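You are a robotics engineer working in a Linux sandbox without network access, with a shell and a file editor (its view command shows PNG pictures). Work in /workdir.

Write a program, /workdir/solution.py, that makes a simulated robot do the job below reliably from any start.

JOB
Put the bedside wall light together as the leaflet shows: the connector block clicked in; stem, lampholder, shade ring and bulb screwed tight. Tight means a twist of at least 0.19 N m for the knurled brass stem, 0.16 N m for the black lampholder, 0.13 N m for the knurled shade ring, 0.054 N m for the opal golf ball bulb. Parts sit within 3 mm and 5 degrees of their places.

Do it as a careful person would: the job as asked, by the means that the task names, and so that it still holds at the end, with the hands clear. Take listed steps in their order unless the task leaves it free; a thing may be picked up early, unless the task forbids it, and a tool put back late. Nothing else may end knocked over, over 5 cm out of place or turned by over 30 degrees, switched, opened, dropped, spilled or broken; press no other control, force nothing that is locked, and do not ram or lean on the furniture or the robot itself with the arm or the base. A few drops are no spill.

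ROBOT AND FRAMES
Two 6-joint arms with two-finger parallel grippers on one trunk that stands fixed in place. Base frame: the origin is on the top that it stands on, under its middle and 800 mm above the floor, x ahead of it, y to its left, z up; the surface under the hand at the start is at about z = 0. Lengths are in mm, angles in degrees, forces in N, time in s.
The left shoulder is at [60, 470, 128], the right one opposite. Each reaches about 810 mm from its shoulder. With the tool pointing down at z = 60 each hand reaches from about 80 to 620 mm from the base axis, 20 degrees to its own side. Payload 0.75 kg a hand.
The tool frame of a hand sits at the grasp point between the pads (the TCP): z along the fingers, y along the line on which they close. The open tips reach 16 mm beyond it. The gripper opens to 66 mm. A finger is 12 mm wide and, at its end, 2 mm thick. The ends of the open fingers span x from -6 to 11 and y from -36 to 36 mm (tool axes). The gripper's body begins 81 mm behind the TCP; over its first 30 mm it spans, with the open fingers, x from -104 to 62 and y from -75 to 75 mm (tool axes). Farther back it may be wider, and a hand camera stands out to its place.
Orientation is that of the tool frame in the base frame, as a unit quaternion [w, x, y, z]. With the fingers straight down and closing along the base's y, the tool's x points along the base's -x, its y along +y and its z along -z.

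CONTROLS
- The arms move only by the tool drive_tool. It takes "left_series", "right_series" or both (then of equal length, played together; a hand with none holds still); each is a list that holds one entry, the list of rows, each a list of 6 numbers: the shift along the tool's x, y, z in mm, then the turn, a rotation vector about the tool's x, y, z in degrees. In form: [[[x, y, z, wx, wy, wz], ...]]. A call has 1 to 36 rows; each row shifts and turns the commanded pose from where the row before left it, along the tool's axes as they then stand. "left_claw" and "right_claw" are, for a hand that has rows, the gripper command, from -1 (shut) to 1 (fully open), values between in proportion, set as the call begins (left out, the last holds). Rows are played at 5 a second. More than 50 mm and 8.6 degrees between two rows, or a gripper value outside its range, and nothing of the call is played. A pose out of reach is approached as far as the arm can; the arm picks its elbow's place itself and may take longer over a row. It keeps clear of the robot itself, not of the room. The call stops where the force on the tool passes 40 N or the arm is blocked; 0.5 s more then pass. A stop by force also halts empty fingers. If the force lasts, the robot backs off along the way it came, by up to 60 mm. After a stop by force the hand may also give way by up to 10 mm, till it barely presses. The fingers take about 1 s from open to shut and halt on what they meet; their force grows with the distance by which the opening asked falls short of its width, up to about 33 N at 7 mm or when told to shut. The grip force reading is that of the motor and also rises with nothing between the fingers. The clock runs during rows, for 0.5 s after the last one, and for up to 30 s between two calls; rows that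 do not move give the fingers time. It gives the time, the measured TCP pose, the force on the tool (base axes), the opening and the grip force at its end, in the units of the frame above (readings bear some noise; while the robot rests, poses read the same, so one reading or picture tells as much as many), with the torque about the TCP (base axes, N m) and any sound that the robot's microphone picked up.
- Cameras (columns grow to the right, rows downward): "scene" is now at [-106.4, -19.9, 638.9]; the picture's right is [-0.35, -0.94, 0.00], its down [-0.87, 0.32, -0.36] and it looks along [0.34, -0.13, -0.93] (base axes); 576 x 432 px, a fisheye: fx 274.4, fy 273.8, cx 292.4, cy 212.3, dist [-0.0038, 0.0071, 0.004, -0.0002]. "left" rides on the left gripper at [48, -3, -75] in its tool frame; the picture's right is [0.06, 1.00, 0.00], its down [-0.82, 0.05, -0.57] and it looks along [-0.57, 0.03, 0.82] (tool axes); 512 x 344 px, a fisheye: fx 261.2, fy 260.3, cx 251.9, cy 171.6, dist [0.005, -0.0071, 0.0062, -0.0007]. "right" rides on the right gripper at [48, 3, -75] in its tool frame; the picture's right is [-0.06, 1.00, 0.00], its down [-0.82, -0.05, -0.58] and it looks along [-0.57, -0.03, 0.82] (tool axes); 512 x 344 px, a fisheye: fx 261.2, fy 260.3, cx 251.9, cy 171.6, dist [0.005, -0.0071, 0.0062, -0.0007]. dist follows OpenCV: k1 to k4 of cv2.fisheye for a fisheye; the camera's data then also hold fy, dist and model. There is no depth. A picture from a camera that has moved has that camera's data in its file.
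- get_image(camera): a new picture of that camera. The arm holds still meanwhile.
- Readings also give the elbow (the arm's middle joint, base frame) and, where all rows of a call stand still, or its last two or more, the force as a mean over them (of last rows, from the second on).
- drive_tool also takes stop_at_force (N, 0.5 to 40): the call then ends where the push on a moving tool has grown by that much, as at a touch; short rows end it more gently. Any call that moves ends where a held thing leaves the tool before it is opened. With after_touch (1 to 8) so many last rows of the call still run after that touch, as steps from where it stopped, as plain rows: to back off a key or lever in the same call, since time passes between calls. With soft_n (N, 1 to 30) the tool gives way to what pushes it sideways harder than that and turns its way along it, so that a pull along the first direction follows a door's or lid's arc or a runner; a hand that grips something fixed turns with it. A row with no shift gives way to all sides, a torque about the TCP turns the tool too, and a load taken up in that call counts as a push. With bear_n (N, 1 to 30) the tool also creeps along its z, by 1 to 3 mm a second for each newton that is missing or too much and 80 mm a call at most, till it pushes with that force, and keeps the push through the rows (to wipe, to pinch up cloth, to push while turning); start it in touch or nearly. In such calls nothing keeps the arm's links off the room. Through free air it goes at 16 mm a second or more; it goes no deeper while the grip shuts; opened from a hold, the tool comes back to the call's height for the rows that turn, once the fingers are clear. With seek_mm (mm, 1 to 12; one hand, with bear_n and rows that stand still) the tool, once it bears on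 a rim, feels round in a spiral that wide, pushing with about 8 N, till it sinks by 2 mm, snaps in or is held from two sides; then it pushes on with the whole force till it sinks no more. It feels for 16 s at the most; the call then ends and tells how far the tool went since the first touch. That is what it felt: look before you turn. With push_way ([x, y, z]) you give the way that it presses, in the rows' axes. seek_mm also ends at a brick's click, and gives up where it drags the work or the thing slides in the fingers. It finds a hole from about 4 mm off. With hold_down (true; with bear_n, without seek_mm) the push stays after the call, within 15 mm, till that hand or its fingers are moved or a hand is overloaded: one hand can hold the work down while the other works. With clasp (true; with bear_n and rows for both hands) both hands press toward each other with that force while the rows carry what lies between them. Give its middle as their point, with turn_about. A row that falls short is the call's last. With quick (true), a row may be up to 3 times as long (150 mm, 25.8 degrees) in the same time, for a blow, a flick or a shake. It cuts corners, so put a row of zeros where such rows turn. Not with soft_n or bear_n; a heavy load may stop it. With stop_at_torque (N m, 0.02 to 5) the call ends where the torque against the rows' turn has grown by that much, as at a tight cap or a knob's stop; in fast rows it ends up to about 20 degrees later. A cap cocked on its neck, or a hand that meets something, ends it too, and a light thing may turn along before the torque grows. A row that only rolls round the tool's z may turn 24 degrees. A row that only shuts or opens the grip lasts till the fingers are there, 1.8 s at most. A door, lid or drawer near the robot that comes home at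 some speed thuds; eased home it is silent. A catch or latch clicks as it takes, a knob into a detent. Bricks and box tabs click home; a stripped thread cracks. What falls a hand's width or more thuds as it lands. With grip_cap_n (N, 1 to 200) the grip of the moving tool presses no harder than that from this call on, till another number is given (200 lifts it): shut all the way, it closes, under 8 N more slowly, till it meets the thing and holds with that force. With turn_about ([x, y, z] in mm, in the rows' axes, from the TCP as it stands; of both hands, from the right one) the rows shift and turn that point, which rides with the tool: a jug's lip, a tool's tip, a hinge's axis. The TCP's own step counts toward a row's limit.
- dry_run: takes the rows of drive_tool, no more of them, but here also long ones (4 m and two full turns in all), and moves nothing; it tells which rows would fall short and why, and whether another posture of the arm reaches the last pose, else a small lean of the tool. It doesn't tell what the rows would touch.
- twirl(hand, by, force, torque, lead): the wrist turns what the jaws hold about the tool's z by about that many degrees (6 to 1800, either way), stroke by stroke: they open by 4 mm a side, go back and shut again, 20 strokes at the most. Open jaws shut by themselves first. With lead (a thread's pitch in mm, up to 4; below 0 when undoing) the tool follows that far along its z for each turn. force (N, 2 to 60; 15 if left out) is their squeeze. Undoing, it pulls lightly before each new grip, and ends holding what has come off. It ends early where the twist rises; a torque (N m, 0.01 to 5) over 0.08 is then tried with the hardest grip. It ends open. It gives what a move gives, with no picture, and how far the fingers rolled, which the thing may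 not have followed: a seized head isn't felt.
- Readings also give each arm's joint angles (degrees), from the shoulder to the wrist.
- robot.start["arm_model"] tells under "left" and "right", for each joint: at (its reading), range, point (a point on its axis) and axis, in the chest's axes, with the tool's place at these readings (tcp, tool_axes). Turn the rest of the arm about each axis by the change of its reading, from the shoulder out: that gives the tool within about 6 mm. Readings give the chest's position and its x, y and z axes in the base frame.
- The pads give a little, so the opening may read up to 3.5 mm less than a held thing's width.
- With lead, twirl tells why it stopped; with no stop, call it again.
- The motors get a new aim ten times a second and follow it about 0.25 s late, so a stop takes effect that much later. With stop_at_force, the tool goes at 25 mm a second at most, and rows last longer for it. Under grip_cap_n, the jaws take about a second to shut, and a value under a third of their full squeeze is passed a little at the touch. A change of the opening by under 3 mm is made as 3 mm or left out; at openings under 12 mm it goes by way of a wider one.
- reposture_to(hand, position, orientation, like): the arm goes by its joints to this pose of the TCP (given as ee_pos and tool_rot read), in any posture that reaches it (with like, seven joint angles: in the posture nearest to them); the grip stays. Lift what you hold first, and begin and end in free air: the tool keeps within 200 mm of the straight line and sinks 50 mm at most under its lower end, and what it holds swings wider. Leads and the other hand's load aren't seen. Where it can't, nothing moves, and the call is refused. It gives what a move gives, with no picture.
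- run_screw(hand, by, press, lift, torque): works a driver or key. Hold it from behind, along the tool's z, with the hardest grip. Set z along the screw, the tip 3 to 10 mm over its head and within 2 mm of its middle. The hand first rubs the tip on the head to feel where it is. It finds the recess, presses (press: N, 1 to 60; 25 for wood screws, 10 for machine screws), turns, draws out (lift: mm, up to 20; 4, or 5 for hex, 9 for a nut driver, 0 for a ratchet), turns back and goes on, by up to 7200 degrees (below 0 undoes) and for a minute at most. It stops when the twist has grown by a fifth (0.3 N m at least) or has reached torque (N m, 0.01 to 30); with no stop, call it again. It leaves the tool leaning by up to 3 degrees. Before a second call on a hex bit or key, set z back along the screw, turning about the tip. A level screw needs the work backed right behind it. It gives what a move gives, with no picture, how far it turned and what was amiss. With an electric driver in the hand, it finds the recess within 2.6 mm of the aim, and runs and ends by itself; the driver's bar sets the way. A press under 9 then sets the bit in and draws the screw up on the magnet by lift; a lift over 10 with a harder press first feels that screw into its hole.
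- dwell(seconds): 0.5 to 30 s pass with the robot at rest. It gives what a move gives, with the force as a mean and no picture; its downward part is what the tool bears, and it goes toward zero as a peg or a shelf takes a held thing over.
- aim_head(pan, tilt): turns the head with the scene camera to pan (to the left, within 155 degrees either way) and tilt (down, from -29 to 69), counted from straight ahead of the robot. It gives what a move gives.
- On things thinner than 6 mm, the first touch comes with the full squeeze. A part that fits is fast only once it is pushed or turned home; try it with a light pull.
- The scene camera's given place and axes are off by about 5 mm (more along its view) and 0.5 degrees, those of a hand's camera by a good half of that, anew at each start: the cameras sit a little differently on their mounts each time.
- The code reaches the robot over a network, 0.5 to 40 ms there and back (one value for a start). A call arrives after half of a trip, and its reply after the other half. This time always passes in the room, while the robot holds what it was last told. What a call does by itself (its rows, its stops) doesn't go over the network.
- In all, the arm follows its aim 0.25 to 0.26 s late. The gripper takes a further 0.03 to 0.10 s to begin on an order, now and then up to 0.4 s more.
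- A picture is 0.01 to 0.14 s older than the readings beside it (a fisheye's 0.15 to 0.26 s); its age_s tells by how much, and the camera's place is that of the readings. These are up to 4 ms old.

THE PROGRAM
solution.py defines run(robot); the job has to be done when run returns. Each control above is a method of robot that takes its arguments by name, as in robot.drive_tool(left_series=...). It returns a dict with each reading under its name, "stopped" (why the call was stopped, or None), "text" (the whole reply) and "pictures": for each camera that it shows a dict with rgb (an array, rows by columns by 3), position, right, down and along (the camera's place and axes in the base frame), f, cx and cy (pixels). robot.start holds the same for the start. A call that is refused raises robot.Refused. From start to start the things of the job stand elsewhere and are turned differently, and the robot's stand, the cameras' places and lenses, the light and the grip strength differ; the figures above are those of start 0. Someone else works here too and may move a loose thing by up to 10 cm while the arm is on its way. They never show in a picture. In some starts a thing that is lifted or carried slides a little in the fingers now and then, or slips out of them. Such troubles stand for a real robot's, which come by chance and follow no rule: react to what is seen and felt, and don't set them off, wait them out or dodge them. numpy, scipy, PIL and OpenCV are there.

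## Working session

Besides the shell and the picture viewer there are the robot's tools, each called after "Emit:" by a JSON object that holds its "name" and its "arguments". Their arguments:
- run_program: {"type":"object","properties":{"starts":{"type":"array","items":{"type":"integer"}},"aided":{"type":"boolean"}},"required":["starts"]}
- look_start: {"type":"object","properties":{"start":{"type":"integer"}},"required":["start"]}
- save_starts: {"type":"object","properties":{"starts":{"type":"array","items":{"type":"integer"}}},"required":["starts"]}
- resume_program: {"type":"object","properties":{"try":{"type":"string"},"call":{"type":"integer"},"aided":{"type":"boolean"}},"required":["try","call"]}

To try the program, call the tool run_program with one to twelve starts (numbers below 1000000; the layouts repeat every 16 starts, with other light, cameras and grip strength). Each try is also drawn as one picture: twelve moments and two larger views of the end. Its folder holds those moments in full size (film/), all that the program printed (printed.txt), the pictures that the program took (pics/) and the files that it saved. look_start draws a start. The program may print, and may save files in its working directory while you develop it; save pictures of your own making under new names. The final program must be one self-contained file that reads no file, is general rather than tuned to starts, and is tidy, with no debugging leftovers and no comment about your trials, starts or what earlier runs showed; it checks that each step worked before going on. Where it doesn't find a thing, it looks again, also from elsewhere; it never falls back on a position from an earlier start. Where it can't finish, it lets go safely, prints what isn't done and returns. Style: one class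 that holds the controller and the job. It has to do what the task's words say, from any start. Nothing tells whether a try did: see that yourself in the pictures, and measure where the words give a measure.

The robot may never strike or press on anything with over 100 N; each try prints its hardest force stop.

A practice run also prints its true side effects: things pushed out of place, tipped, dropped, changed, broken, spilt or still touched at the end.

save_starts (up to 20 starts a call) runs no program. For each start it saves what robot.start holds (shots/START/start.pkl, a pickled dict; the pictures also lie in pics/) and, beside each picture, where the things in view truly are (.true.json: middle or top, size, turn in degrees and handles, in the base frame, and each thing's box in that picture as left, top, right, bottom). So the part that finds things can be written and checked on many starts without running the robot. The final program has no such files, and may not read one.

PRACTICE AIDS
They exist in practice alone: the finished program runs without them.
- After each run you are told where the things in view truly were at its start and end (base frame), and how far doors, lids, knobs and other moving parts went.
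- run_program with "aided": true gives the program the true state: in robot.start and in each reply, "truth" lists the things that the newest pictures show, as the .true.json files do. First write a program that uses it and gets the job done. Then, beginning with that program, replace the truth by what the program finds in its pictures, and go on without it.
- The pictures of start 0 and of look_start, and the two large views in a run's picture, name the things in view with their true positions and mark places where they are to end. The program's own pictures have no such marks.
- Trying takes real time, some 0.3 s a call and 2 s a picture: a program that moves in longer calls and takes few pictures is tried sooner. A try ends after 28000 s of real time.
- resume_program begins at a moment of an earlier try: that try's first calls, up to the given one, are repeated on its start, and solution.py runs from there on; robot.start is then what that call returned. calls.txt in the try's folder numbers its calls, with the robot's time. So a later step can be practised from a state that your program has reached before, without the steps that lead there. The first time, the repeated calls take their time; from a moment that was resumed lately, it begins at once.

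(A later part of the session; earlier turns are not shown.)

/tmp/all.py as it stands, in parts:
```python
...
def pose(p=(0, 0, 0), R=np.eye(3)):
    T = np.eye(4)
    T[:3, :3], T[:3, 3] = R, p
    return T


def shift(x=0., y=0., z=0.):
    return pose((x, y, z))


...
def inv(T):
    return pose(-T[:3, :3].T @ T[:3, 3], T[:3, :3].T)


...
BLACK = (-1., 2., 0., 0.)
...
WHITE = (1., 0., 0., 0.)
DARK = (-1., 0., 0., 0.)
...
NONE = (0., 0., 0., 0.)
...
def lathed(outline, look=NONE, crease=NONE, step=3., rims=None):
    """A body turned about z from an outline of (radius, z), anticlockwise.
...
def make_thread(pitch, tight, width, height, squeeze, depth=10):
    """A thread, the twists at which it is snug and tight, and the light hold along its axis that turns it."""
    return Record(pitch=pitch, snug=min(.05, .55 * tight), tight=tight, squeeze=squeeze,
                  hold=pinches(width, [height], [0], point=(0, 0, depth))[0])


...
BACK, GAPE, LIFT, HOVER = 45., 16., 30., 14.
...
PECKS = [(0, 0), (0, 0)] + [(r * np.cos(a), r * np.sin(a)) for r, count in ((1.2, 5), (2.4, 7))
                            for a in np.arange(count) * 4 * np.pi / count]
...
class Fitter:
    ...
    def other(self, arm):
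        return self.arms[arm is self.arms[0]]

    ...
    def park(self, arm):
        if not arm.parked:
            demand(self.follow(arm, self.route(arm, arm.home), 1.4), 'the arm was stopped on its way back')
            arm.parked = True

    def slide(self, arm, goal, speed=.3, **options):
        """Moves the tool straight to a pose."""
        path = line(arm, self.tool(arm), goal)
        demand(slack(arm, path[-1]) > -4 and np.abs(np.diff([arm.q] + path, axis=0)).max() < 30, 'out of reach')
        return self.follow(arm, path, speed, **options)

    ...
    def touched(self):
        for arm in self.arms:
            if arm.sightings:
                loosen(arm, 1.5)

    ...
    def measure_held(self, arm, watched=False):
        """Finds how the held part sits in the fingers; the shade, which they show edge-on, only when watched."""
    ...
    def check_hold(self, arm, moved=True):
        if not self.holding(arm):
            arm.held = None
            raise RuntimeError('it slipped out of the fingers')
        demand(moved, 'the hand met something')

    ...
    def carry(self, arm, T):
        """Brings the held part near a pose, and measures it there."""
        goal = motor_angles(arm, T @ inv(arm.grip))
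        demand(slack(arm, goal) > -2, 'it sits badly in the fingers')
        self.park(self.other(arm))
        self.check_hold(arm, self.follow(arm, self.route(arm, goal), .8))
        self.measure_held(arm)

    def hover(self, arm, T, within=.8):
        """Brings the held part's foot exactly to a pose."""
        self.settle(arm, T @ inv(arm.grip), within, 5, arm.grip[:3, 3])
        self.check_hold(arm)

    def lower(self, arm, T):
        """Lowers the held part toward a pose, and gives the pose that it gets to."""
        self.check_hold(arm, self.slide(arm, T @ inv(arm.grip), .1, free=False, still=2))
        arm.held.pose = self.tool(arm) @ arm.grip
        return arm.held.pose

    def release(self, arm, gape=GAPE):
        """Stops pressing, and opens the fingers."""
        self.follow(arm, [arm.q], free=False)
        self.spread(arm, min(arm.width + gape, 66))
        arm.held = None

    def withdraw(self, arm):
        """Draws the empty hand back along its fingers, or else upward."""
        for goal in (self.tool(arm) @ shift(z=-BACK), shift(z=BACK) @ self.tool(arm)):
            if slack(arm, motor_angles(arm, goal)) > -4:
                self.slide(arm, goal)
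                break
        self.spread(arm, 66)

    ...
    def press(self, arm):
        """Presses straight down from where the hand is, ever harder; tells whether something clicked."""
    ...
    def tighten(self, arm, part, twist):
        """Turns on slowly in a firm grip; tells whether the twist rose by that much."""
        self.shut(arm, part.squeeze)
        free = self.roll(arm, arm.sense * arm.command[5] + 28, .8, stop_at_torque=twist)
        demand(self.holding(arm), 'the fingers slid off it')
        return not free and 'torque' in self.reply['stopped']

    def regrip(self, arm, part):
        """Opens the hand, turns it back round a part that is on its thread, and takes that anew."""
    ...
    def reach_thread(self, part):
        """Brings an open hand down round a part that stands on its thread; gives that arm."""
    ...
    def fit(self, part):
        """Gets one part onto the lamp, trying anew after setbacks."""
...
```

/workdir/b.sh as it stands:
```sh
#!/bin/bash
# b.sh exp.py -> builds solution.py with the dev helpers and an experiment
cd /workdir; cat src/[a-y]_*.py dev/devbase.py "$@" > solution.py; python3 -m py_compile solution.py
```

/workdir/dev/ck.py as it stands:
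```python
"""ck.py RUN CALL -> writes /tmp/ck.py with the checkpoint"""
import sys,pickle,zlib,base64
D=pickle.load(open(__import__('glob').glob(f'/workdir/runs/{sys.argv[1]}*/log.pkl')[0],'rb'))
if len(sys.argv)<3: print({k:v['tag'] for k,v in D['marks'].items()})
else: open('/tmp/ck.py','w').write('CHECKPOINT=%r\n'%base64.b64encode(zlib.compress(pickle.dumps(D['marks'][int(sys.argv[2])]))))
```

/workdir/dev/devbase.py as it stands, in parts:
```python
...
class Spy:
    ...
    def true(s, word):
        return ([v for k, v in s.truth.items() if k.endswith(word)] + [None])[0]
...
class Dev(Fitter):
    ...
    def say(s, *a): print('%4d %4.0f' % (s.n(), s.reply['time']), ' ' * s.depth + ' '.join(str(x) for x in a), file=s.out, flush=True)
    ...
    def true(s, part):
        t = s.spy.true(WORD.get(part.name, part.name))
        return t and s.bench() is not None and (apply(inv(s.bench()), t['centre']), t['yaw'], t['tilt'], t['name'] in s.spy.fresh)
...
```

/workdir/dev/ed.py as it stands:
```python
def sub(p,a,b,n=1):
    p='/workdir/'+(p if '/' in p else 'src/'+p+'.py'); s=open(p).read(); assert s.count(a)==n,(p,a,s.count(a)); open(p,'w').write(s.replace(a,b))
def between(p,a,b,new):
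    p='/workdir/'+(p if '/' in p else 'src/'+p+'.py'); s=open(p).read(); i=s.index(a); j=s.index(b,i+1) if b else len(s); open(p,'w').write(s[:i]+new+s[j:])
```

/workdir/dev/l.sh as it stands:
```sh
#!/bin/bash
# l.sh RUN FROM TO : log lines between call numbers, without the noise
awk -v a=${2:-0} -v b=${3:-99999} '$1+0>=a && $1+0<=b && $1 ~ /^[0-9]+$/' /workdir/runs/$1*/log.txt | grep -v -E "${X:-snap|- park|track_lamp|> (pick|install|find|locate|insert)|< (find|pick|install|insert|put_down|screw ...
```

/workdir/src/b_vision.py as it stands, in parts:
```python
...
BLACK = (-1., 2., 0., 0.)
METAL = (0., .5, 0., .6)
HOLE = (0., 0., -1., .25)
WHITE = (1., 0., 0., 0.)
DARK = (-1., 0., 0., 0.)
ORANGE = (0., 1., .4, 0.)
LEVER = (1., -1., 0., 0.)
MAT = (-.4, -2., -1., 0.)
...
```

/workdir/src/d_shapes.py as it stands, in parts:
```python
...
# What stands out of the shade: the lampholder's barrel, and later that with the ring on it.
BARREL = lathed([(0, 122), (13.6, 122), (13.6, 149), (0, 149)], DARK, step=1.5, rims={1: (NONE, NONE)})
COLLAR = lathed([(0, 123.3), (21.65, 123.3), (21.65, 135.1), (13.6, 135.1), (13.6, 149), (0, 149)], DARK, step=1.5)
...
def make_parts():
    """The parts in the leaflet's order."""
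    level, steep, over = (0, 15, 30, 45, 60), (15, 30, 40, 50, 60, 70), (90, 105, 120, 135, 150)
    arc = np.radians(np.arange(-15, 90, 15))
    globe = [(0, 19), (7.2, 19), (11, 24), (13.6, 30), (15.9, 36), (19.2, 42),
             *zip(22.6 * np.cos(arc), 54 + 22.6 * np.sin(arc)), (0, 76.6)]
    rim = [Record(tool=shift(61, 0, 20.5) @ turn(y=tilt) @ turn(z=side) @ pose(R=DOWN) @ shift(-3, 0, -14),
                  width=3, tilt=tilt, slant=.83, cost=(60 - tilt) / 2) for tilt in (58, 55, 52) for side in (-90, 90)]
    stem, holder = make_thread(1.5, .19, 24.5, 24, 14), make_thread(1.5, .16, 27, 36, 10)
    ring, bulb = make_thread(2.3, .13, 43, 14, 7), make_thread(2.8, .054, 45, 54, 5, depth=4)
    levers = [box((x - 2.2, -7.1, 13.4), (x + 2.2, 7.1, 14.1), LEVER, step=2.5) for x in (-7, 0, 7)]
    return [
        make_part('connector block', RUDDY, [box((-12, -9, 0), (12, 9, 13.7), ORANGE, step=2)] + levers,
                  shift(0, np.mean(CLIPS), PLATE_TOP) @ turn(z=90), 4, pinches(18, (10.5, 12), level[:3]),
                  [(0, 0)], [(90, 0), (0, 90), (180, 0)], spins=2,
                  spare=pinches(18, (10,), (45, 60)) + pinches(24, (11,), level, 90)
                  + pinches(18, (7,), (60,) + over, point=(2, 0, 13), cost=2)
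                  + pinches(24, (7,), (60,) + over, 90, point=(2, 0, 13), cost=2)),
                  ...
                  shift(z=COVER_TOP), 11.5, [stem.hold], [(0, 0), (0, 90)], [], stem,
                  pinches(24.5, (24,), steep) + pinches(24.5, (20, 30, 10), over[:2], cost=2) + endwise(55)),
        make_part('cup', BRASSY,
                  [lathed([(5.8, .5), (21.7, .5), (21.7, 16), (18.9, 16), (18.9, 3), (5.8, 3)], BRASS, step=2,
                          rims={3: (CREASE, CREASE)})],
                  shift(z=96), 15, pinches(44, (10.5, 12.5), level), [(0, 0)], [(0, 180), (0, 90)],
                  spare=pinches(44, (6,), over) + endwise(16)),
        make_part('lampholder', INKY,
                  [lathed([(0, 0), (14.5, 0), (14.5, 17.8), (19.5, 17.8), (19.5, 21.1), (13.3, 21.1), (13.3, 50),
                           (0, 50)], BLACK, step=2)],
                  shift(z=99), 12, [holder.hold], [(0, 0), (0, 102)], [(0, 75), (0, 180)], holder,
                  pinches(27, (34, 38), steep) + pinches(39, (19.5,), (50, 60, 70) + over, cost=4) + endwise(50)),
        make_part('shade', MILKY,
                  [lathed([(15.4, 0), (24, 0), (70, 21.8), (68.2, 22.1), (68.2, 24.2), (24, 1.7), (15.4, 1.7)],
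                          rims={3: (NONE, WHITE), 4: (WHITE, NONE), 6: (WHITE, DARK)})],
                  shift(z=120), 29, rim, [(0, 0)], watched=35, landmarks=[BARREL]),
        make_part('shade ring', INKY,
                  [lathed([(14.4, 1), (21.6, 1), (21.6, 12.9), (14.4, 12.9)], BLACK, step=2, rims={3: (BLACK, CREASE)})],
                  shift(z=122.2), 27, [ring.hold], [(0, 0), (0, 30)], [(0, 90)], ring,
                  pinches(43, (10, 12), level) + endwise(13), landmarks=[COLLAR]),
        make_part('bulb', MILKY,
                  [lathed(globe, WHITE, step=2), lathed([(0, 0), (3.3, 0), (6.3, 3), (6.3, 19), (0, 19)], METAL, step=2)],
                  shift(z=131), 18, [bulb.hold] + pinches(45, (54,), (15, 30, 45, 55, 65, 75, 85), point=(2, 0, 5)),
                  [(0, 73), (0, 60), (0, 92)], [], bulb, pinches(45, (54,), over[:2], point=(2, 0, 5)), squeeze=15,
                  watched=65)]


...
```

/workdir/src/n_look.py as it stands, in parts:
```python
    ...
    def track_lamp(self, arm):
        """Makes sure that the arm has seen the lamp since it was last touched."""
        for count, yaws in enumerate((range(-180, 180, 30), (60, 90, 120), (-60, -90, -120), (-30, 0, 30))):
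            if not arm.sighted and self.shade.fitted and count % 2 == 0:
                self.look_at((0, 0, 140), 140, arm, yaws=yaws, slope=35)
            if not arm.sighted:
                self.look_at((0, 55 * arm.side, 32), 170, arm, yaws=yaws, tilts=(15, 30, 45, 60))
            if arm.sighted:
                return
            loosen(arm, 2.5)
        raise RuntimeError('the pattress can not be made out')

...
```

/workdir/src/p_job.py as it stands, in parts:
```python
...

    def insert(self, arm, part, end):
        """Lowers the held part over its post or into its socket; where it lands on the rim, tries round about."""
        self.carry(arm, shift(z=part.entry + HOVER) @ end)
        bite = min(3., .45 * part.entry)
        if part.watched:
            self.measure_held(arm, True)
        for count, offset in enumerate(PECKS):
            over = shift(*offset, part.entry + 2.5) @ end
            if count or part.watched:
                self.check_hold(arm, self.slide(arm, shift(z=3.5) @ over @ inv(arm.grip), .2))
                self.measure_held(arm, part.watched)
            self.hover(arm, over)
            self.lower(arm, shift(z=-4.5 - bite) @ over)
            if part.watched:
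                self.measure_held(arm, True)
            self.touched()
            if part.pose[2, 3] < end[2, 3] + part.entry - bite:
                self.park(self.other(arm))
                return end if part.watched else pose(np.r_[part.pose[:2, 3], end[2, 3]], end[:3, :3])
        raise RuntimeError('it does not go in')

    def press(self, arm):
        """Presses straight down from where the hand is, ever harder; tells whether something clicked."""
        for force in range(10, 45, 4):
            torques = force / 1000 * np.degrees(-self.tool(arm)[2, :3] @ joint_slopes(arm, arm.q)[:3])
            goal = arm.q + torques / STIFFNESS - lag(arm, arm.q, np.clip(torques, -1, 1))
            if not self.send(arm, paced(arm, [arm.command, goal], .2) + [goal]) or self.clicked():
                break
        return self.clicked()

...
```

```bash
cd /workdir && cat > /tmp/e.py <<'E'
exec(open('dev/ed.py').read())
sub('b_vision','''DARK = (-1., 0., 0., 0.)
''','''DARK = (-1., 0., 0., 0.)
OPAL = (.4, 0., 0., 1.6)
''')
sub('b_vision','METAL = (0., .5, 0., .6)','METAL = (0., 0., 0., 1.5)')
sub('d_shapes','lathed(globe, WHITE, step=2)','lathed(globe, OPAL, step=2)')
sub('d_shapes','shift(z=131), 18,','shift(z=132), 17,')
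sub('d_shapes','make_thread(2.8, .054','make_thread(2.6, .054')
sub('d_shapes','make_thread(2.3, .13','make_thread(2.2, .13')
between('d_shapes','BARREL = ','CLIPS = ','''CROWN = [(13.6, 148), (12.6, 149), (0, 149)]
BARREL = lathed([(0, 122), (13.6, 122)] + CROWN, DARK, step=1.5, rims={1: (NONE, NONE)})
COLLAR = lathed([(0, 123.3), (21.65, 123.3), (21.65, 135.1), (13.6, 135.1)] + CROWN, DARK, step=1.5)
''')
sub('d_shapes','''(13.3, 21.1), (13.3, 50),
                           (0, 50)], BLACK''','''(13.3, 21.1), (13.3, 49.2),
                           (12.5, 50), (0, 50)], BLACK''')
sub('n_look','yaws=yaws, slope=35)','yaws=yaws, slope=25)')
between('p_job','    def insert(','    def press(','''    def peck(self, arm, part, end, offset):
        """Tries the held part at an offset from its axis; tells whether it went in."""
        bite, mouth = 6. if part.watched else min(3., .45 * part.entry), shift(*offset, part.entry) @ end
        self.hover(arm, shift(z=2.5) @ mouth)
        for depth in (min(5., bite + 2), bite + 4.5):
            self.lower(arm, shift(z=-depth) @ mouth)
            if part.watched:
                self.measure_held(arm, True)
            sunk = mouth[2, 3] - part.pose[2, 3]
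            if not 1 < sunk < bite:
                break
        self.touched()
        return sunk >= bite

    def insert(self, arm, part, end):
        """Lowers the held part over its post or into its socket; where it lands on the rim, tries round about."""
        self.carry(arm, shift(z=part.entry + HOVER) @ end)
        if part.watched:
            self.measure_held(arm, True)
        for count, offset in enumerate(PECKS):
            if count or part.watched:
                self.check_hold(arm, self.slide(arm, shift(*offset, part.entry + 6) @ end @ inv(arm.grip), .2))
                self.measure_held(arm, part.watched)
            if self.peck(arm, part, end, offset):
                self.park(self.other(arm))
                return end if part.watched else pose(np.r_[part.pose[:2, 3], end[2, 3]], end[:3, :3])
        raise RuntimeError('it does not go in')

''')
E
python3 /tmp/e.py; cat > dev/x_tight.py <<'E'

def probe(d, part, twists):
    arm = d.reach_thread(part)
    for t in twists:
        d.regrip(arm, part); d.say('PROBE before', t, d.true(part))
        ok = d.tighten(arm, part, t); d.say('PROBE', t, ok, 'roll', arm.sense * arm.q[5])
    d.regrip(arm, part); d.say('PROBE after', d.true(part))
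    d.release(arm, 12); d.withdraw(arm); d.touched()
def main(d):
    ring, bulb = d.parts[6:]
    d.fit(ring); probe(d, ring, (.1, .13, .16, .19, .23, .28))
    d.fit(bulb); probe(d, bulb, (.04, .055, .07, .085, .1, .13, .17, .22))
Dev.fails = 3
E
./b.sh /tmp/ck.py dev/x_tight.py
```

```text
(no output)
```

Emit:
{"name": "resume_program", "arguments": {"try": "023_start0", "call": 401, "aided": true}}

```text
start 0: the program ran to its end; ended at 1467 s after 329 calls; force stops 0; side effects: none; picture: runs/025_start0/film.png
truly, at the start (base frame, mm): brass wall light cover middle [245.0, 200.0, 25.0], turned -90.0 degrees; brass lampholder cup middle [325.0, 123.0, 20.0], turned -23.0 degrees; enamel dish shade middle [305.0, -205.0, 25.0], turned -90.0 degrees; lever connector block middle [151.0, 187.0, 19.0], turned -117.0 degrees; knurled brass stem middle [154.0, 0.0, 25.0], turned -1.0 degrees; black lampholder middle [361.0, 205.0, 31.0], turned 139.0 degrees; knurled shade ring middle [261.0, -323.0, 19.0], turned -8.0 degrees; opal golf ball bulb middle [370.0, -323.0, 30.0], turned 170.0 degrees; arbor press ram middle [475.0, -330.0, 190.0], slid to -0.0 (shut 0.0, open 40.0); fluted dowel middle [475.0, -330.0, 82.0], slid to 0.0 (shut 0.0, open 25.0); arbor press lever middle [525.0, -378.0, 308.0], turned to -0.0 degrees (shut 0.0, open 100.0); oak wall light pattress middle [260.0, -10.0, 40.0], turned -90.0 degrees; dowel joint block middle [475.0, -330.0, 50.0], turned -90.0 degrees; wall kit board middle [260.0, -10.0, 14.0], turned -90.0 degrees; bedside wall light leaflet middle [524.0, 12.0, 133.0], turned -90.0 degrees; glue gun switch middle [250.0, -620.0, 149.0], turned to -8.0 degrees (shut -8.0, open 8.0)
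truly, at the end (base frame, mm): brass wall light cover middle [259.0, -10.0, 43.0], turned -90.0 degrees; enamel dish shade middle [260.0, -10.0, 132.0], turned -20.0 degrees; knurled brass stem middle [260.0, -9.0, 83.0], turned -176.0 degrees; black lampholder middle [260.0, -9.0, 124.0], turned -28.0 degrees; knurled shade ring middle [260.0, -9.0, 129.0], turned 170.0 degrees; opal golf ball bulb middle [260.0, -9.0, 169.0], turned -73.0 degrees; oak wall light pattress middle [260.0, -9.0, 40.0], turned -90.0 degrees; wall kit board middle [260.0, -10.0, 14.0], turned -90.0 degrees; bedside wall light leaflet middle [524.0, 12.0, 133.0], turned -90.0 degrees; drill driver chuck middle [337.0, 410.0, 208.0], turned to -0.0 degrees (shut 0.0, open 360.0); arbor press ram middle [475.0, -330.0, 190.0], slid to -0.0 (shut 0.0, open 40.0); fluted dowel middle [475.0, -330.0, 82.0], slid to 0.0 (shut 0.0, open 25.0); dowel joint block middle [475.0, -330.0, 50.0], turned -90.0 degrees; laser level switch middle [540.0, 300.0, 88.0], turned to -8.0 degrees (shut -8.0, open 8.0)
truly, parts that move: arbor press ram slides from 0 (shut) to 40 (open) mm: -0 at the start, -0 to -0 on the way, -0 at the end; fluted dowel slides from 0 (shut) to 25 (open) mm: 0 at the start, 0 to 0 on the way, 0 at the end; arbor press lever turns from 0 (shut) to 100 (open) degrees: -0 at the start, -0 to -0 on the way, -0 at the end; glue gun switch turns from -8 (shut) to 8 (open) degrees: -8 at the start, -8 to -8 on the way, -8 at the end; drill driver chuck turns from 0 (shut) to 360 (open) degrees: -0 at the start, -0 to -0 on the way, -0 at the end; laser level switch turns from -8 (shut) to 8 (open) degrees: -8 at the start, -8 to -8 on the way, -8 at the end; glue gun trigger slides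 from 0 (shut) to 12 (open) mm: -0 at the start, -0 to -0 on the way, -0 at the end; spare battery release button slides from 0 (shut) to 4 (open) mm: -0 at the start, -0 to -0 on the way, -0 at the end
```

```bash
cd /workdir; X='zzz' dev/l.sh 025 402 800 | grep -E "PROBE|!!|- lower|measure_held|XX|< inspect|stroke|SIGHT" | grep -v "torque grew" | sed -E 's/np.float64//g; s/array//; s/grip <.*//' | cut -c1-150
```

```text
 409 836 . snap right [19.5 -56.6 269.9] SIGHT sd [3.3 2.0] [6.2 -3.5] True
 418 851 - measure_held fit(0.78 of 120 x[0.1 0.2 -0.0 0.0 -0.5 0.0]) shade ring: mine [-0.4 -313.1 46.5] t0.7 ERR [0.6 -0.1 -0.5] t0 y-8 
 421 863 - measure_held fit(0.61 of 117 x[-1.6 -0.3 -0.1 0.0 -0.7 0.0]) shade ring: mine [0.0 -2.2 170.3] t0.6 ERR [0.0 -0.2 0.3] t1 y-173 
 423 866 - lower <[-0.1 0.3 145.3] t0.4 h-131> [r [0.8 1.4 170.2] t2 r-165 foot [-0.1 0.3 145.3] t0.4 o40.6 F[4.6 10.3 3.7] tw-0.01] 
 424 869 - lower <[0.3 0.5 130.2] t0.3 h-131> [r [1.2 1.5 155.0] t2 r-165 foot [0.3 0.5 130.2] t0.3 o40.6 F[1.1 2.6 9.1] tw0.02] 
 433 892 - stroke False [r [0.4 0.4 149.4] t0 r165 o41.2 F[0.1 0.7 3.4] tw0.06] 
 441 914 - stroke False [r [-0.8 0.1 152.1] t0 r164 o41.2 F[-1.7 -3.9 -1.5] tw0.06] 
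 449 936 - stroke False [r [0.6 -0.6 141.9] t0 r79 o41.2 F[1.3 3.7 8.3] tw0.03] 
 458 958 - stroke True [r [0.6 -0.8 150.0] t0 r15 o41.2 F[1.9 3.5 3.5] tw-0.13] 
 473 988 . snap right [-87.2 -76.9 223.2] SIGHT sd [3.3 2.0] [5.8 -3.4] False
 475 992 < inspect True shade ring: mine [0.7 0.7 127.4] t0.7 ERR [0.7 0.7 -1.6] t0 y179 
 477 994 . snap right [15.9 -57.3 269.4] SIGHT sd [3.3 1.9] [5.2 -3.4] True
 489 1014 . snap right [36.6 34.7 217.7] SIGHT sd [3.3 1.8] [4.9 -3.5] True
 491 1019 PROBE before 0.1 (([0.0, 0.0, 129.0]), 179.0, 0, True)
 493 1022 PROBE 0.1 True roll -163.58691891355377
 497 1025 . snap right [37.2 34.0 222.1] SIGHT sd [3.3 1.8] [5.0 -3.8] True
 499 1031 PROBE before 0.13 (([0.0, 0.0, 129.0]), 178.0, 0, True)
 501 1034 PROBE 0.13 True roll -164.5273788662605
 505 1037 . snap right [36.6 33.2 221.0] SIGHT sd [3.3 1.7] [5.0 -3.9] True
 506 1042 PROBE before 0.16 (([0.0, 0.0, 129.0]), 179.0, 0, True)
 508 1047 PROBE 0.16 True roll -161.7994915726003
 512 1050 . snap right [37.5 33.4 221.3] SIGHT sd [3.3 1.7] [5.1 -3.7] True
 513 1054 PROBE before 0.19 (([0.0, 0.0, 129.0]), 177.0, 0, True)
 515 1060 PROBE 0.19 True roll -160.17356517908428
 519 1063 . snap right [37.6 33.8 221.8] SIGHT sd [3.3 1.7] [5.2 -3.4] True
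 520 1067 PROBE before 0.23 (([0.0, 0.0, 129.0]), 176.0, 0, True)
 522 1074 PROBE 0.23 True roll -156.97436092935303
 526 1078 . snap right [38.0 34.0 221.7] SIGHT sd [3.3 1.7] [5.3 -3.3] True
 530 1085 PROBE before 0.28 (([0.0, 0.0, 129.0]), 174.0, 0, True)
 532 1090 PROBE 0.28 True roll -161.3751132695752
 536 1093 . snap right [36.7 34.0 222.0] SIGHT sd [3.3 1.7] [5.4 -3.3] True
 537 1097 PROBE after (([0.0, 0.0, 129.0]), 171.0, 0, True)
 550 1129 . snap left [-52.6 32.6 267.9] SIGHT sd [3.4 1.6] [4.3 -3.4] True
 553 1137 . snap right [-54.0 -25.0 270.2] SIGHT sd [3.3 1.8] [6.0 -3.1] True
 562 1155 - measure_held fit(0.83 of 89 x[0.6 -0.3 0.5 -0.3 0.2 0.3]) bulb: mine [112.5 -313.0 57.8] t73.1 ERR [-2.9 -2.0 0.8] t73 y177 
 565 1170 . snap right [65.1 -30.2 272.8] SIGHT sd [3.3 1.7] [6.1 -3.2] True
 565 1170 - measure_held fit(0.64 of 83 x[-0.3 0.4 0.9 0.6 1.0 0.9]) bulb: mine [-2.1 0.1 202.6] t1.3 ERR [-0.1 0.1 0.6] t2 y-35 
 566 1170 . snap right [64.9 -30.0 273.0] SIGHT sd [3.3 1.7] [6.1 -3.1] True
 568 1173 . snap left [-45.2 143.2 232.3] SIGHT sd [3.4 1.6] [4.3 -3.4] True
 568 1173 - measure_held fit(0.65 of 150 x[0.1 -0.0 0.2 0.0 -0.1 0.1]) bulb: mine [-2.1 0.5 202.9] t1.3 ERR [-0.1 -0.4 0.9] t2 y-35 
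 570 1176 . snap right [66.4 -32.0 261.5] SIGHT sd [3.3 1.7] [6.3 -3.1] True
 571 1176 . snap left [-44.7 142.8 232.8] SIGHT sd [3.4 1.6] [4.2 -3.4] True
 571 1176 - measure_held fit(0.65 of 148 x[-0.8 0.1 0.3 0.1 0.6 0.2]) bulb: mine [0.7 0.2 190.9] t0.6 ERR [-0.3 0.2 0.9] t2 y-35 
 572 1178 - lower <[-0.4 0.6 145.7] t0.3 h-30> [r [4.0 -2.5 197.9] t83 r63 foot [-0.4 0.6 145.7] t0.3 o43.1 F[-4.6 -5.7 2.9] tw-0.03] 
 573 1178 . snap right [64.4 -32.0 255.8] SIGHT sd [3.3 1.7] [6.4 -3.0] True
 574 1178 . snap left [-44.5 142.4 233.1] SIGHT sd [3.4 1.5] [4.3 -3.4] True
 574 1178 - measure_held fit(0.66 of 138 x[0.5 0.1 -0.0 0.1 -0.3 -0.1]) bulb: mine [-0.3 0.6 184.6] t0.4 ERR [-0.3 0.6 0.6] t2 y-35 
 575 1180 - lower <[0.1 0.8 140.3] t0.3 h-30> [r [4.3 -2.2 192.1] t83 r63 foot [0.1 0.8 140.3] t0.3 o43.1 F[-2.6 -0.5 3.7] tw-0.05] 
 576 1180 . snap right [64.7 -31.6 249.7] SIGHT sd [3.3 1.7] [6.3 -3.0] True
 577 1180 . snap left [-44.4 142.2 233.2] SIGHT sd [3.4 1.5] [4.3 -3.4] True
 577 1180 - measure_held fit(0.72 of 116 x[-0.2 -0.2 -0.0 0.0 -1.2 0.7]) bulb: mine [0.0 0.3 178.4] t1.5 ERR [0.0 0.3 0.4] t0 y-35 
 579 1186 - lower <[-0.6 0.2 140.1] t0.3 h-30> [r [3.9 -2.3 191.8] t84 r62 foot [-0.6 0.2 140.1] t0.3 o43.1 F[0.0 1.4 4.6] tw-0.19] 
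 585 1197 . snap right [-89.5 -22.5 303.9] SIGHT sd [3.3 1.8] [6.1 -3.0] True
 587 1200 . snap right [-72.0 -131.1 234.4] SIGHT sd [3.3 1.7] [6.0 -3.0] True
 587 1200 < inspect True bulb: mine [-0.5 -0.4 178.6] t0.2 ERR [-0.5 -0.4 0.6] t0 y-35 
 594 1219 !! stopped in row 3 (right hand): the held thing left the tool; the commanded pose is now the measured one | None
 595 1229 - stroke False [r [-0.6 -1.5 191.2] t0 r164 o41.9 F[-0.9 -1.4 0.4] tw0.01] 
 599 1235 . snap right [37.9 32.2 266.2] SIGHT sd [3.3 1.7] [6.9 -3.3] True
 605 1250 - stroke False [r [-1.1 -0.7 194.0] t0 r165 o43.4 F[3.0 7.3 -0.3] tw0.03] 
 609 1256 . snap right [34.8 33.1 269.8] SIGHT sd [3.3 1.7] [6.4 -3.1] True
 615 1271 - stroke False [r [-1.5 -1.4 191.3] t0 r80 o43.4 F[2.0 4.3 0.7] tw0.03] 
 619 1276 . snap right [34.1 33.4 266.6] SIGHT sd [3.3 1.7] [6.2 -2.2] True
 626 1294 - stroke True [r [-0.7 -0.5 187.6] t0 r39 o43.1 F[2.2 4.6 3.4] tw-0.10] 
 643 1326 . snap right [-102.3 -29.1 297.5] SIGHT sd [3.3 1.8] [6.3 -2.8] True
 645 1334 . snap right [-71.6 -131.7 233.3] SIGHT sd [3.2 1.7] [6.3 -3.0] True
 645 1334 < inspect True bulb: mine [-0.5 -0.0 170.3] t0.8 ERR [-0.5 -0.0 1.3] t0 y-71 
 658 1361 PROBE before 0.04 (([0.0, 0.0, 169.0]), -71.0, 0, True)
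 660 1364 PROBE 0.04 True roll -164.985957190295
 669 1376 PROBE before 0.055 (([0.0, 0.0, 169.0]), -72.0, 0, True)
 671 1379 PROBE 0.055 True roll -164.88875413285578
 680 1391 PROBE before 0.07 (([1.0, 0.0, 169.0]), -72.0, 0, True)
 682 1394 PROBE 0.07 True roll -164.6801666151682
 687 1402 PROBE before 0.085 (([0.0, 0.0, 169.0]), -72.0, 0, True)
 689 1405 PROBE 0.085 True roll -164.97209552277937
 694 1412 PROBE before 0.1 (([0.0, 0.0, 169.0]), -72.0, 0, True)
 696 1416 PROBE 0.1 True roll -164.79432438023014
 705 1428 PROBE before 0.13 (([0.0, 0.0, 169.0]), -72.0, 0, True)
 707 1431 PROBE 0.13 True roll -164.78694844043696
 712 1438 PROBE before 0.17 (([0.0, 0.0, 169.0]), -72.0, 0, True)
 714 1442 PROBE 0.17 True roll -164.79603462926752
 719 1449 PROBE before 0.22 (([0.0, 0.0, 169.0]), -73.0, 0, True)
 721 1453 PROBE 0.22 True roll -164.70670965692713
 726 1460 PROBE after (([0.0, 0.0, 169.0]), -73.0, 0, True)
```

```bash
cd /workdir; ls; ls src dev runs; wc -l src/*.py
```

```text
__pycache__
b.sh
dev
good_v1.py
pics
runs
shots
solution.py
src
start0
dev:
ba1.py
ba2.py
base.py
base2.py
cal.py
cam.py
ck.py
col.py
devbase.py
dims.py
e1.py
e2.py
e3.py
ed.py
err1.py
err2.py
kin.py
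l.sh
lag.py
lib.py
light.pkl
mont.py
old
stiff.py
thand.py
tsearch.py
view.py
x20.py
x21.py
x22.py
x_tight.py

runs:
002_start3
003_start0
004_start0
004_start6
005_start16
006_start0
007_start0
007_start4
008_start0
009_start0
010_start0
011_start0
012_start0
013_start0
014_start0
015_start0
016_start0
016_start1
016_start3
017_start0
017_start1
017_start3
017_start6
018_start3
019_start3
020_start3
021_start0
021_start1
021_start5
021_start8
022_start0
023_start0
024_start0
025_start0

src:
a_geom.py
b_vision.py
c_arm.py
d_shapes.py
e_room.py
f_sight.py
g_search.py
m_motion.py
n_look.py
o_handle.py
p_job.py
z_run.py
   86 src/a_geom.py
  274 src/b_vision.py
  179 src/c_arm.py
  146 src/d_shapes.py
   83 src/e_room.py
   56 src/f_sight.py
  186 src/g_search.py
  139 src/m_motion.py
  222 src/n_look.py
  162 src/o_handle.py
  241 src/p_job.py
    4 src/z_run.py
 1778 total
```

```bash
cd /workdir; cat src/p_job.py src/z_run.py
```

```text
    # ------------------------------------------------------------- fitting

    def on_lamp(self, part):
        """Whether the part is on its post or in its socket, at whatever height."""
        offset = part.pose[:3, 3] - part.seat[:3, 3]
        return np.hypot(*offset[:2]) < 6 and -4 < offset[2] < part.entry + 2 and tilt_of(part.pose) < 25

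    def peck(self, arm, part, end, offset):
        """Tries the held part at an offset from its axis; tells whether it went in."""
        bite, mouth = 6. if part.watched else min(3., .45 * part.entry), shift(*offset, part.entry) @ end
        self.hover(arm, shift(z=2.5) @ mouth)
        for depth in (min(5., bite + 2), bite + 4.5):
            self.lower(arm, shift(z=-depth) @ mouth)
            if part.watched:
                self.measure_held(arm, True)
            sunk = mouth[2, 3] - part.pose[2, 3]
            if not 1 < sunk < bite:
                break
        self.touched()
        return sunk >= bite

    def insert(self, arm, part, end):
        """Lowers the held part over its post or into its socket; where it lands on the rim, tries round about."""
        self.carry(arm, shift(z=part.entry + HOVER) @ end)
        if part.watched:
            self.measure_held(arm, True)
        for count, offset in enumerate(PECKS):
            if count or part.watched:
                self.check_hold(arm, self.slide(arm, shift(*offset, part.entry + 6) @ end @ inv(arm.grip), .2))
                self.measure_held(arm, part.watched)
            if self.peck(arm, part, end, offset):
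                self.park(self.other(arm))
                return end if part.watched else pose(np.r_[part.pose[:2, 3], end[2, 3]], end[:3, :3])
        raise RuntimeError('it does not go in')

    def press(self, arm):
        """Presses straight down from where the hand is, ever harder; tells whether something clicked."""
        for force in range(10, 45, 4):
            torques = force / 1000 * np.degrees(-self.tool(arm)[2, :3] @ joint_slopes(arm, arm.q)[:3])
            goal = arm.q + torques / STIFFNESS - lag(arm, arm.q, np.clip(torques, -1, 1))
            if not self.send(arm, paced(arm, [arm.command, goal], .2) + [goal]) or self.clicked():
                break
        return self.clicked()

    def clicked(self):
        return any('snap' in sound or 'click' in sound for sound in self.sounds)

    def click_in(self, part):
        """Presses the block, which lies between its clips, home with the shut fingertips."""
        moves = self.narrow(self.moves(part.holds[:1]), part, part.pose, 0)
        demand(moves, 'no hand can press it')
        arm, tool = moves[0].arm, moves[0].poses[0] @ shift(z=2 * part.middle[2]) @ pose(R=DOWN) @ shift(-4, 0, -16.5)
        self.track_lamp(arm)
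        self.travel(arm, motor_angles(arm, shift(z=BACK) @ tool))
        self.spread(arm, 0)
        self.settle(arm, shift(z=5) @ tool)
        self.slide(arm, shift(z=-1) @ tool, .1, free=False)
        part.secured = self.press(arm)
        self.withdraw(arm)
        self.touched()
        demand(part.secured, 'it does not click in')

    def wound_back(self, arm, tool):
        """The tool's pose, turned about the lamp's axis to where a clockwise stroke begins."""
        for _ in range(2):
            tool = turn(z=arm.sense * motor_angles(arm, tool)[5] + STROKE / 2) @ tool
        return tool

    def stroke(self, arm, part, push):
        """Turns the part clockwise in a light grip as far as the wrist goes; tells whether it met its seat."""
        thread, start = part.thread, arm.q[5]
        self.slide(arm, shift(z=-push - thread.pitch / 2) @ self.tool(arm), .2, still=0, free=False)
        pace = 7 if part.pose[2, 3] - part.seat[2, 3] < thread.pitch + 2 else 15
        free = self.roll(arm, min(STROKE / 2, arm.sense * arm.command[5] + 35 * pace), pace, stop_at_torque=thread.snug)
        part.pose = shift(z=max(part.seat[2, 3], part.pose[2, 3] - thread.pitch * abs(arm.q[5] - start) / 360))
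        self.touched()
        demand(self.holding(arm), 'the fingers slid off it')
        return not free

    def tighten(self, arm, part, twist):
        """Turns on slowly in a firm grip; tells whether the twist rose by that much."""
        self.shut(arm, part.squeeze)
        free = self.roll(arm, arm.sense * arm.command[5] + 28, .8, stop_at_torque=twist)
        demand(self.holding(arm), 'the fingers slid off it')
        return not free and 'torque' in self.reply['stopped']

    def regrip(self, arm, part):
        """Opens the hand, turns it back round a part that is on its thread, and takes that anew."""
        hold = part.thread.hold
        self.release(arm, 12)
        demand(self.roll(arm, -STROKE / 2, 23.5), 'the hand met something')
        fit = self.fit_part(part, [self.snap(arm)], part.pose, (.5, .5, 2.5, 1, 1, .1))
        if fit.share > .45:
            part.pose = shift(z=max(part.seat[2, 3], (part.pose[2, 3] + fit.pose[2, 3]) / 2))
        self.settle(arm, self.wound_back(arm, part.pose @ hold.tool), .8, 4)
        self.shut(arm, part.thread.squeeze)
        arm.width = hold.width
        demand(self.holding(arm), 'it is no longer on its thread')

    def reach_thread(self, part):
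        """Brings an open hand down round a part that stands on its thread; gives that arm."""
        hold = part.thread.hold
        moves = self.narrow(self.moves([hold]), part, shift(z=part.pose[2, 3]), 0)
        demand(moves, 'no hand can turn it')
        arm = moves[0].arm
        self.track_lamp(arm)
        grasp = apply(part.pose, (0, 0, apply(hold.tool, (0, 0, 5))[2]))
        tool = self.wound_back(arm, shift(z=part.pose[2, 3]) @ hold.tool)
        self.travel(arm, motor_angles(arm, shift(*grasp[:2], BACK) @ tool))
        self.spread(arm, moves[0].opening)
        self.settle(arm, shift(*grasp[:2], 24) @ tool, 1.2)
        demand(self.slide(arm, shift(*grasp[:2]) @ tool, .15), 'the fingers met something')
        self.shut(arm, part.thread.squeeze)
        arm.width = hold.width
        demand(self.holding(arm), 'it is no longer on its thread')
        self.slide(arm, tool, .1, free=False)
        part.pose = shift(z=part.pose[2, 3])
        return arm

    def screw(self, arm, part):
        """Screws the part that the hand grips down stroke by stroke, till it is tight."""
        thread, arm.held, snug = part.thread, None, False
        twists = [1.2 * thread.tight + .02, 1.1 * thread.tight + .01]
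        if np.hypot(*self.tool(arm)[:2, 3]) > 1.8 or tilt_of(self.tool(arm)) < 177.5:
            self.regrip(arm, part)
        for count in range(int(part.entry / thread.pitch) + 8):
            if self.stroke(arm, part, .3 if count else 2):
                self.regrip(arm, part)
                part.secured = self.tighten(arm, part, twists[snug])
                snug = True
            if part.secured:
                break
            self.regrip(arm, part)
        self.release(arm, 12)
        self.withdraw(arm)
        demand(part.secured, 'it does not get tight')

    def install(self, part, move):
        """Fits the part that the hand holds."""
        arm, end = move.arm, move.end
        turning = part.thread is not None and move.hold is part.thread.hold
        if turning:
            end = self.wound_back(arm, end @ inv(arm.grip)) @ arm.grip
        self.sounds = []
        end = self.insert(arm, part, end)
        if not turning or part.pose[2, 3] > end[2, 3] + 10:
            self.lower(arm, shift(z=6.5 if turning else 4.5 if part.thread else -1.5) @ end)
        if turning:
            self.shut(arm, part.thread.squeeze)
            self.screw(arm, part)
        else:
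            part.secured = self.press(arm) if part is self.block else part.thread is None
            self.release(arm)
            self.withdraw(arm)
        self.touched()

    def inspect(self, part):
        """Measures from two sides how a part sits on the lamp; tells whether it is there."""
        middle, pictures = apply(part.seat, part.middle), []
        for _ in range(2):
            picture = self.look_at(middle, 125 + part.radius, tilts=(20, 35, 50), across=True,
                                   unlike=pictures[0].pose[:3, 3] if pictures else None)
            pictures += [picture] if picture else []
        demand(pictures, 'its seat can not be seen')
        fit = max((self.fit_part(part, pictures, shift(z=z) @ part.seat, (2, 2, 3, 4, 4, 4))
                   for z in (0, part.entry / 3, 2 * part.entry / 3, part.entry)), key=lambda f: f.support)
        part.pose = fit.pose
        return fit.share > .35 and self.on_lamp(part)

    def seated(self, part):
        miss = apply(part.pose, part.middle) - apply(part.seat, part.middle)
        turned = rot_vector(part.seat[:3, :3].T @ part.pose[:3, :3])
        return np.linalg.norm(miss) < 2.7 and np.linalg.norm(turned[:2 if part.round else 3]) < 4.5

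    def recover(self, move):
        """Gets the hands empty and clear after a setback; what is held goes back where it was taken."""
        for arm in self.arms:
            if arm.held:
                try:
                    self.check_hold(arm, self.slide(arm, shift(z=arm.held.entry + HOVER) @ self.tool(arm), .2))
                    self.put_down(arm, move.start)
                except (RuntimeError, self.robot.Refused):
                    arm.held = None
            if not arm.parked and (arm.opening < 64 or self.clearance(arm, [arm.q], self.bodies(), hand_balls(66)) < 12):
                arm.width = max(arm.opening, 10)
                self.release(arm)
                self.withdraw(arm)

    def fit(self, part):
        """Gets one part onto the lamp, trying anew after setbacks."""
        setbacks, move = 0, None
        for _ in range(24):
            try:
                if part.pose is None or not self.on_lamp(part) or not self.inspect(part):
                    part.secured = False
                    self.find(part)
                if part.secured and self.seated(part):
                    part.fitted, self.landmarks = True, part.landmarks
                    part.pose = part.seat if part.thread else part.pose
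                    return
                part.secured = False
                if part.thread and self.on_lamp(part):
                    self.screw(self.reach_thread(part), part)
                    continue
                if part is self.block and self.seated(part):
                    self.click_in(part)
                    continue
                move = self.choose_move(part)
                for arm in (self.other(move.arm), move.arm)[not part.watched:] if move.final else ():
                    self.track_lamp(arm)
                self.pick(part, move)
                if move.final:
                    self.install(part, move)
                else:
                    self.put_down(move.arm, move.end)
            except (RuntimeError, self.robot.Refused) as trouble:
                setbacks += 1
                print(f'{part.name}: {trouble}')
                self.recover(move)
                if setbacks == 8:
                    break
        raise RuntimeError(f'the {part.name} could not be fitted')

    def work(self):
        try:
            self.find_bench()
            self.survey()
            self.learn_arms()
            for part in self.parts:
                self.fit(part)
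                print(f'{part.name}: fitted')
        except (RuntimeError, self.robot.Refused) as trouble:
            print(f'Stopped: {trouble}.')
        for arm in self.arms:
            try:
                self.park(arm)
            except (RuntimeError, self.robot.Refused) as trouble:
                print(f'The {arm.hand} arm is not parked: {trouble}.')
        undone = [part.name for part in self.parts if not part.fitted]
        print('Not done: ' + ', '.join(undone) + '.' if undone else 'The wall light is put together.')


def run(robot):
    Fitter(robot).work()
```

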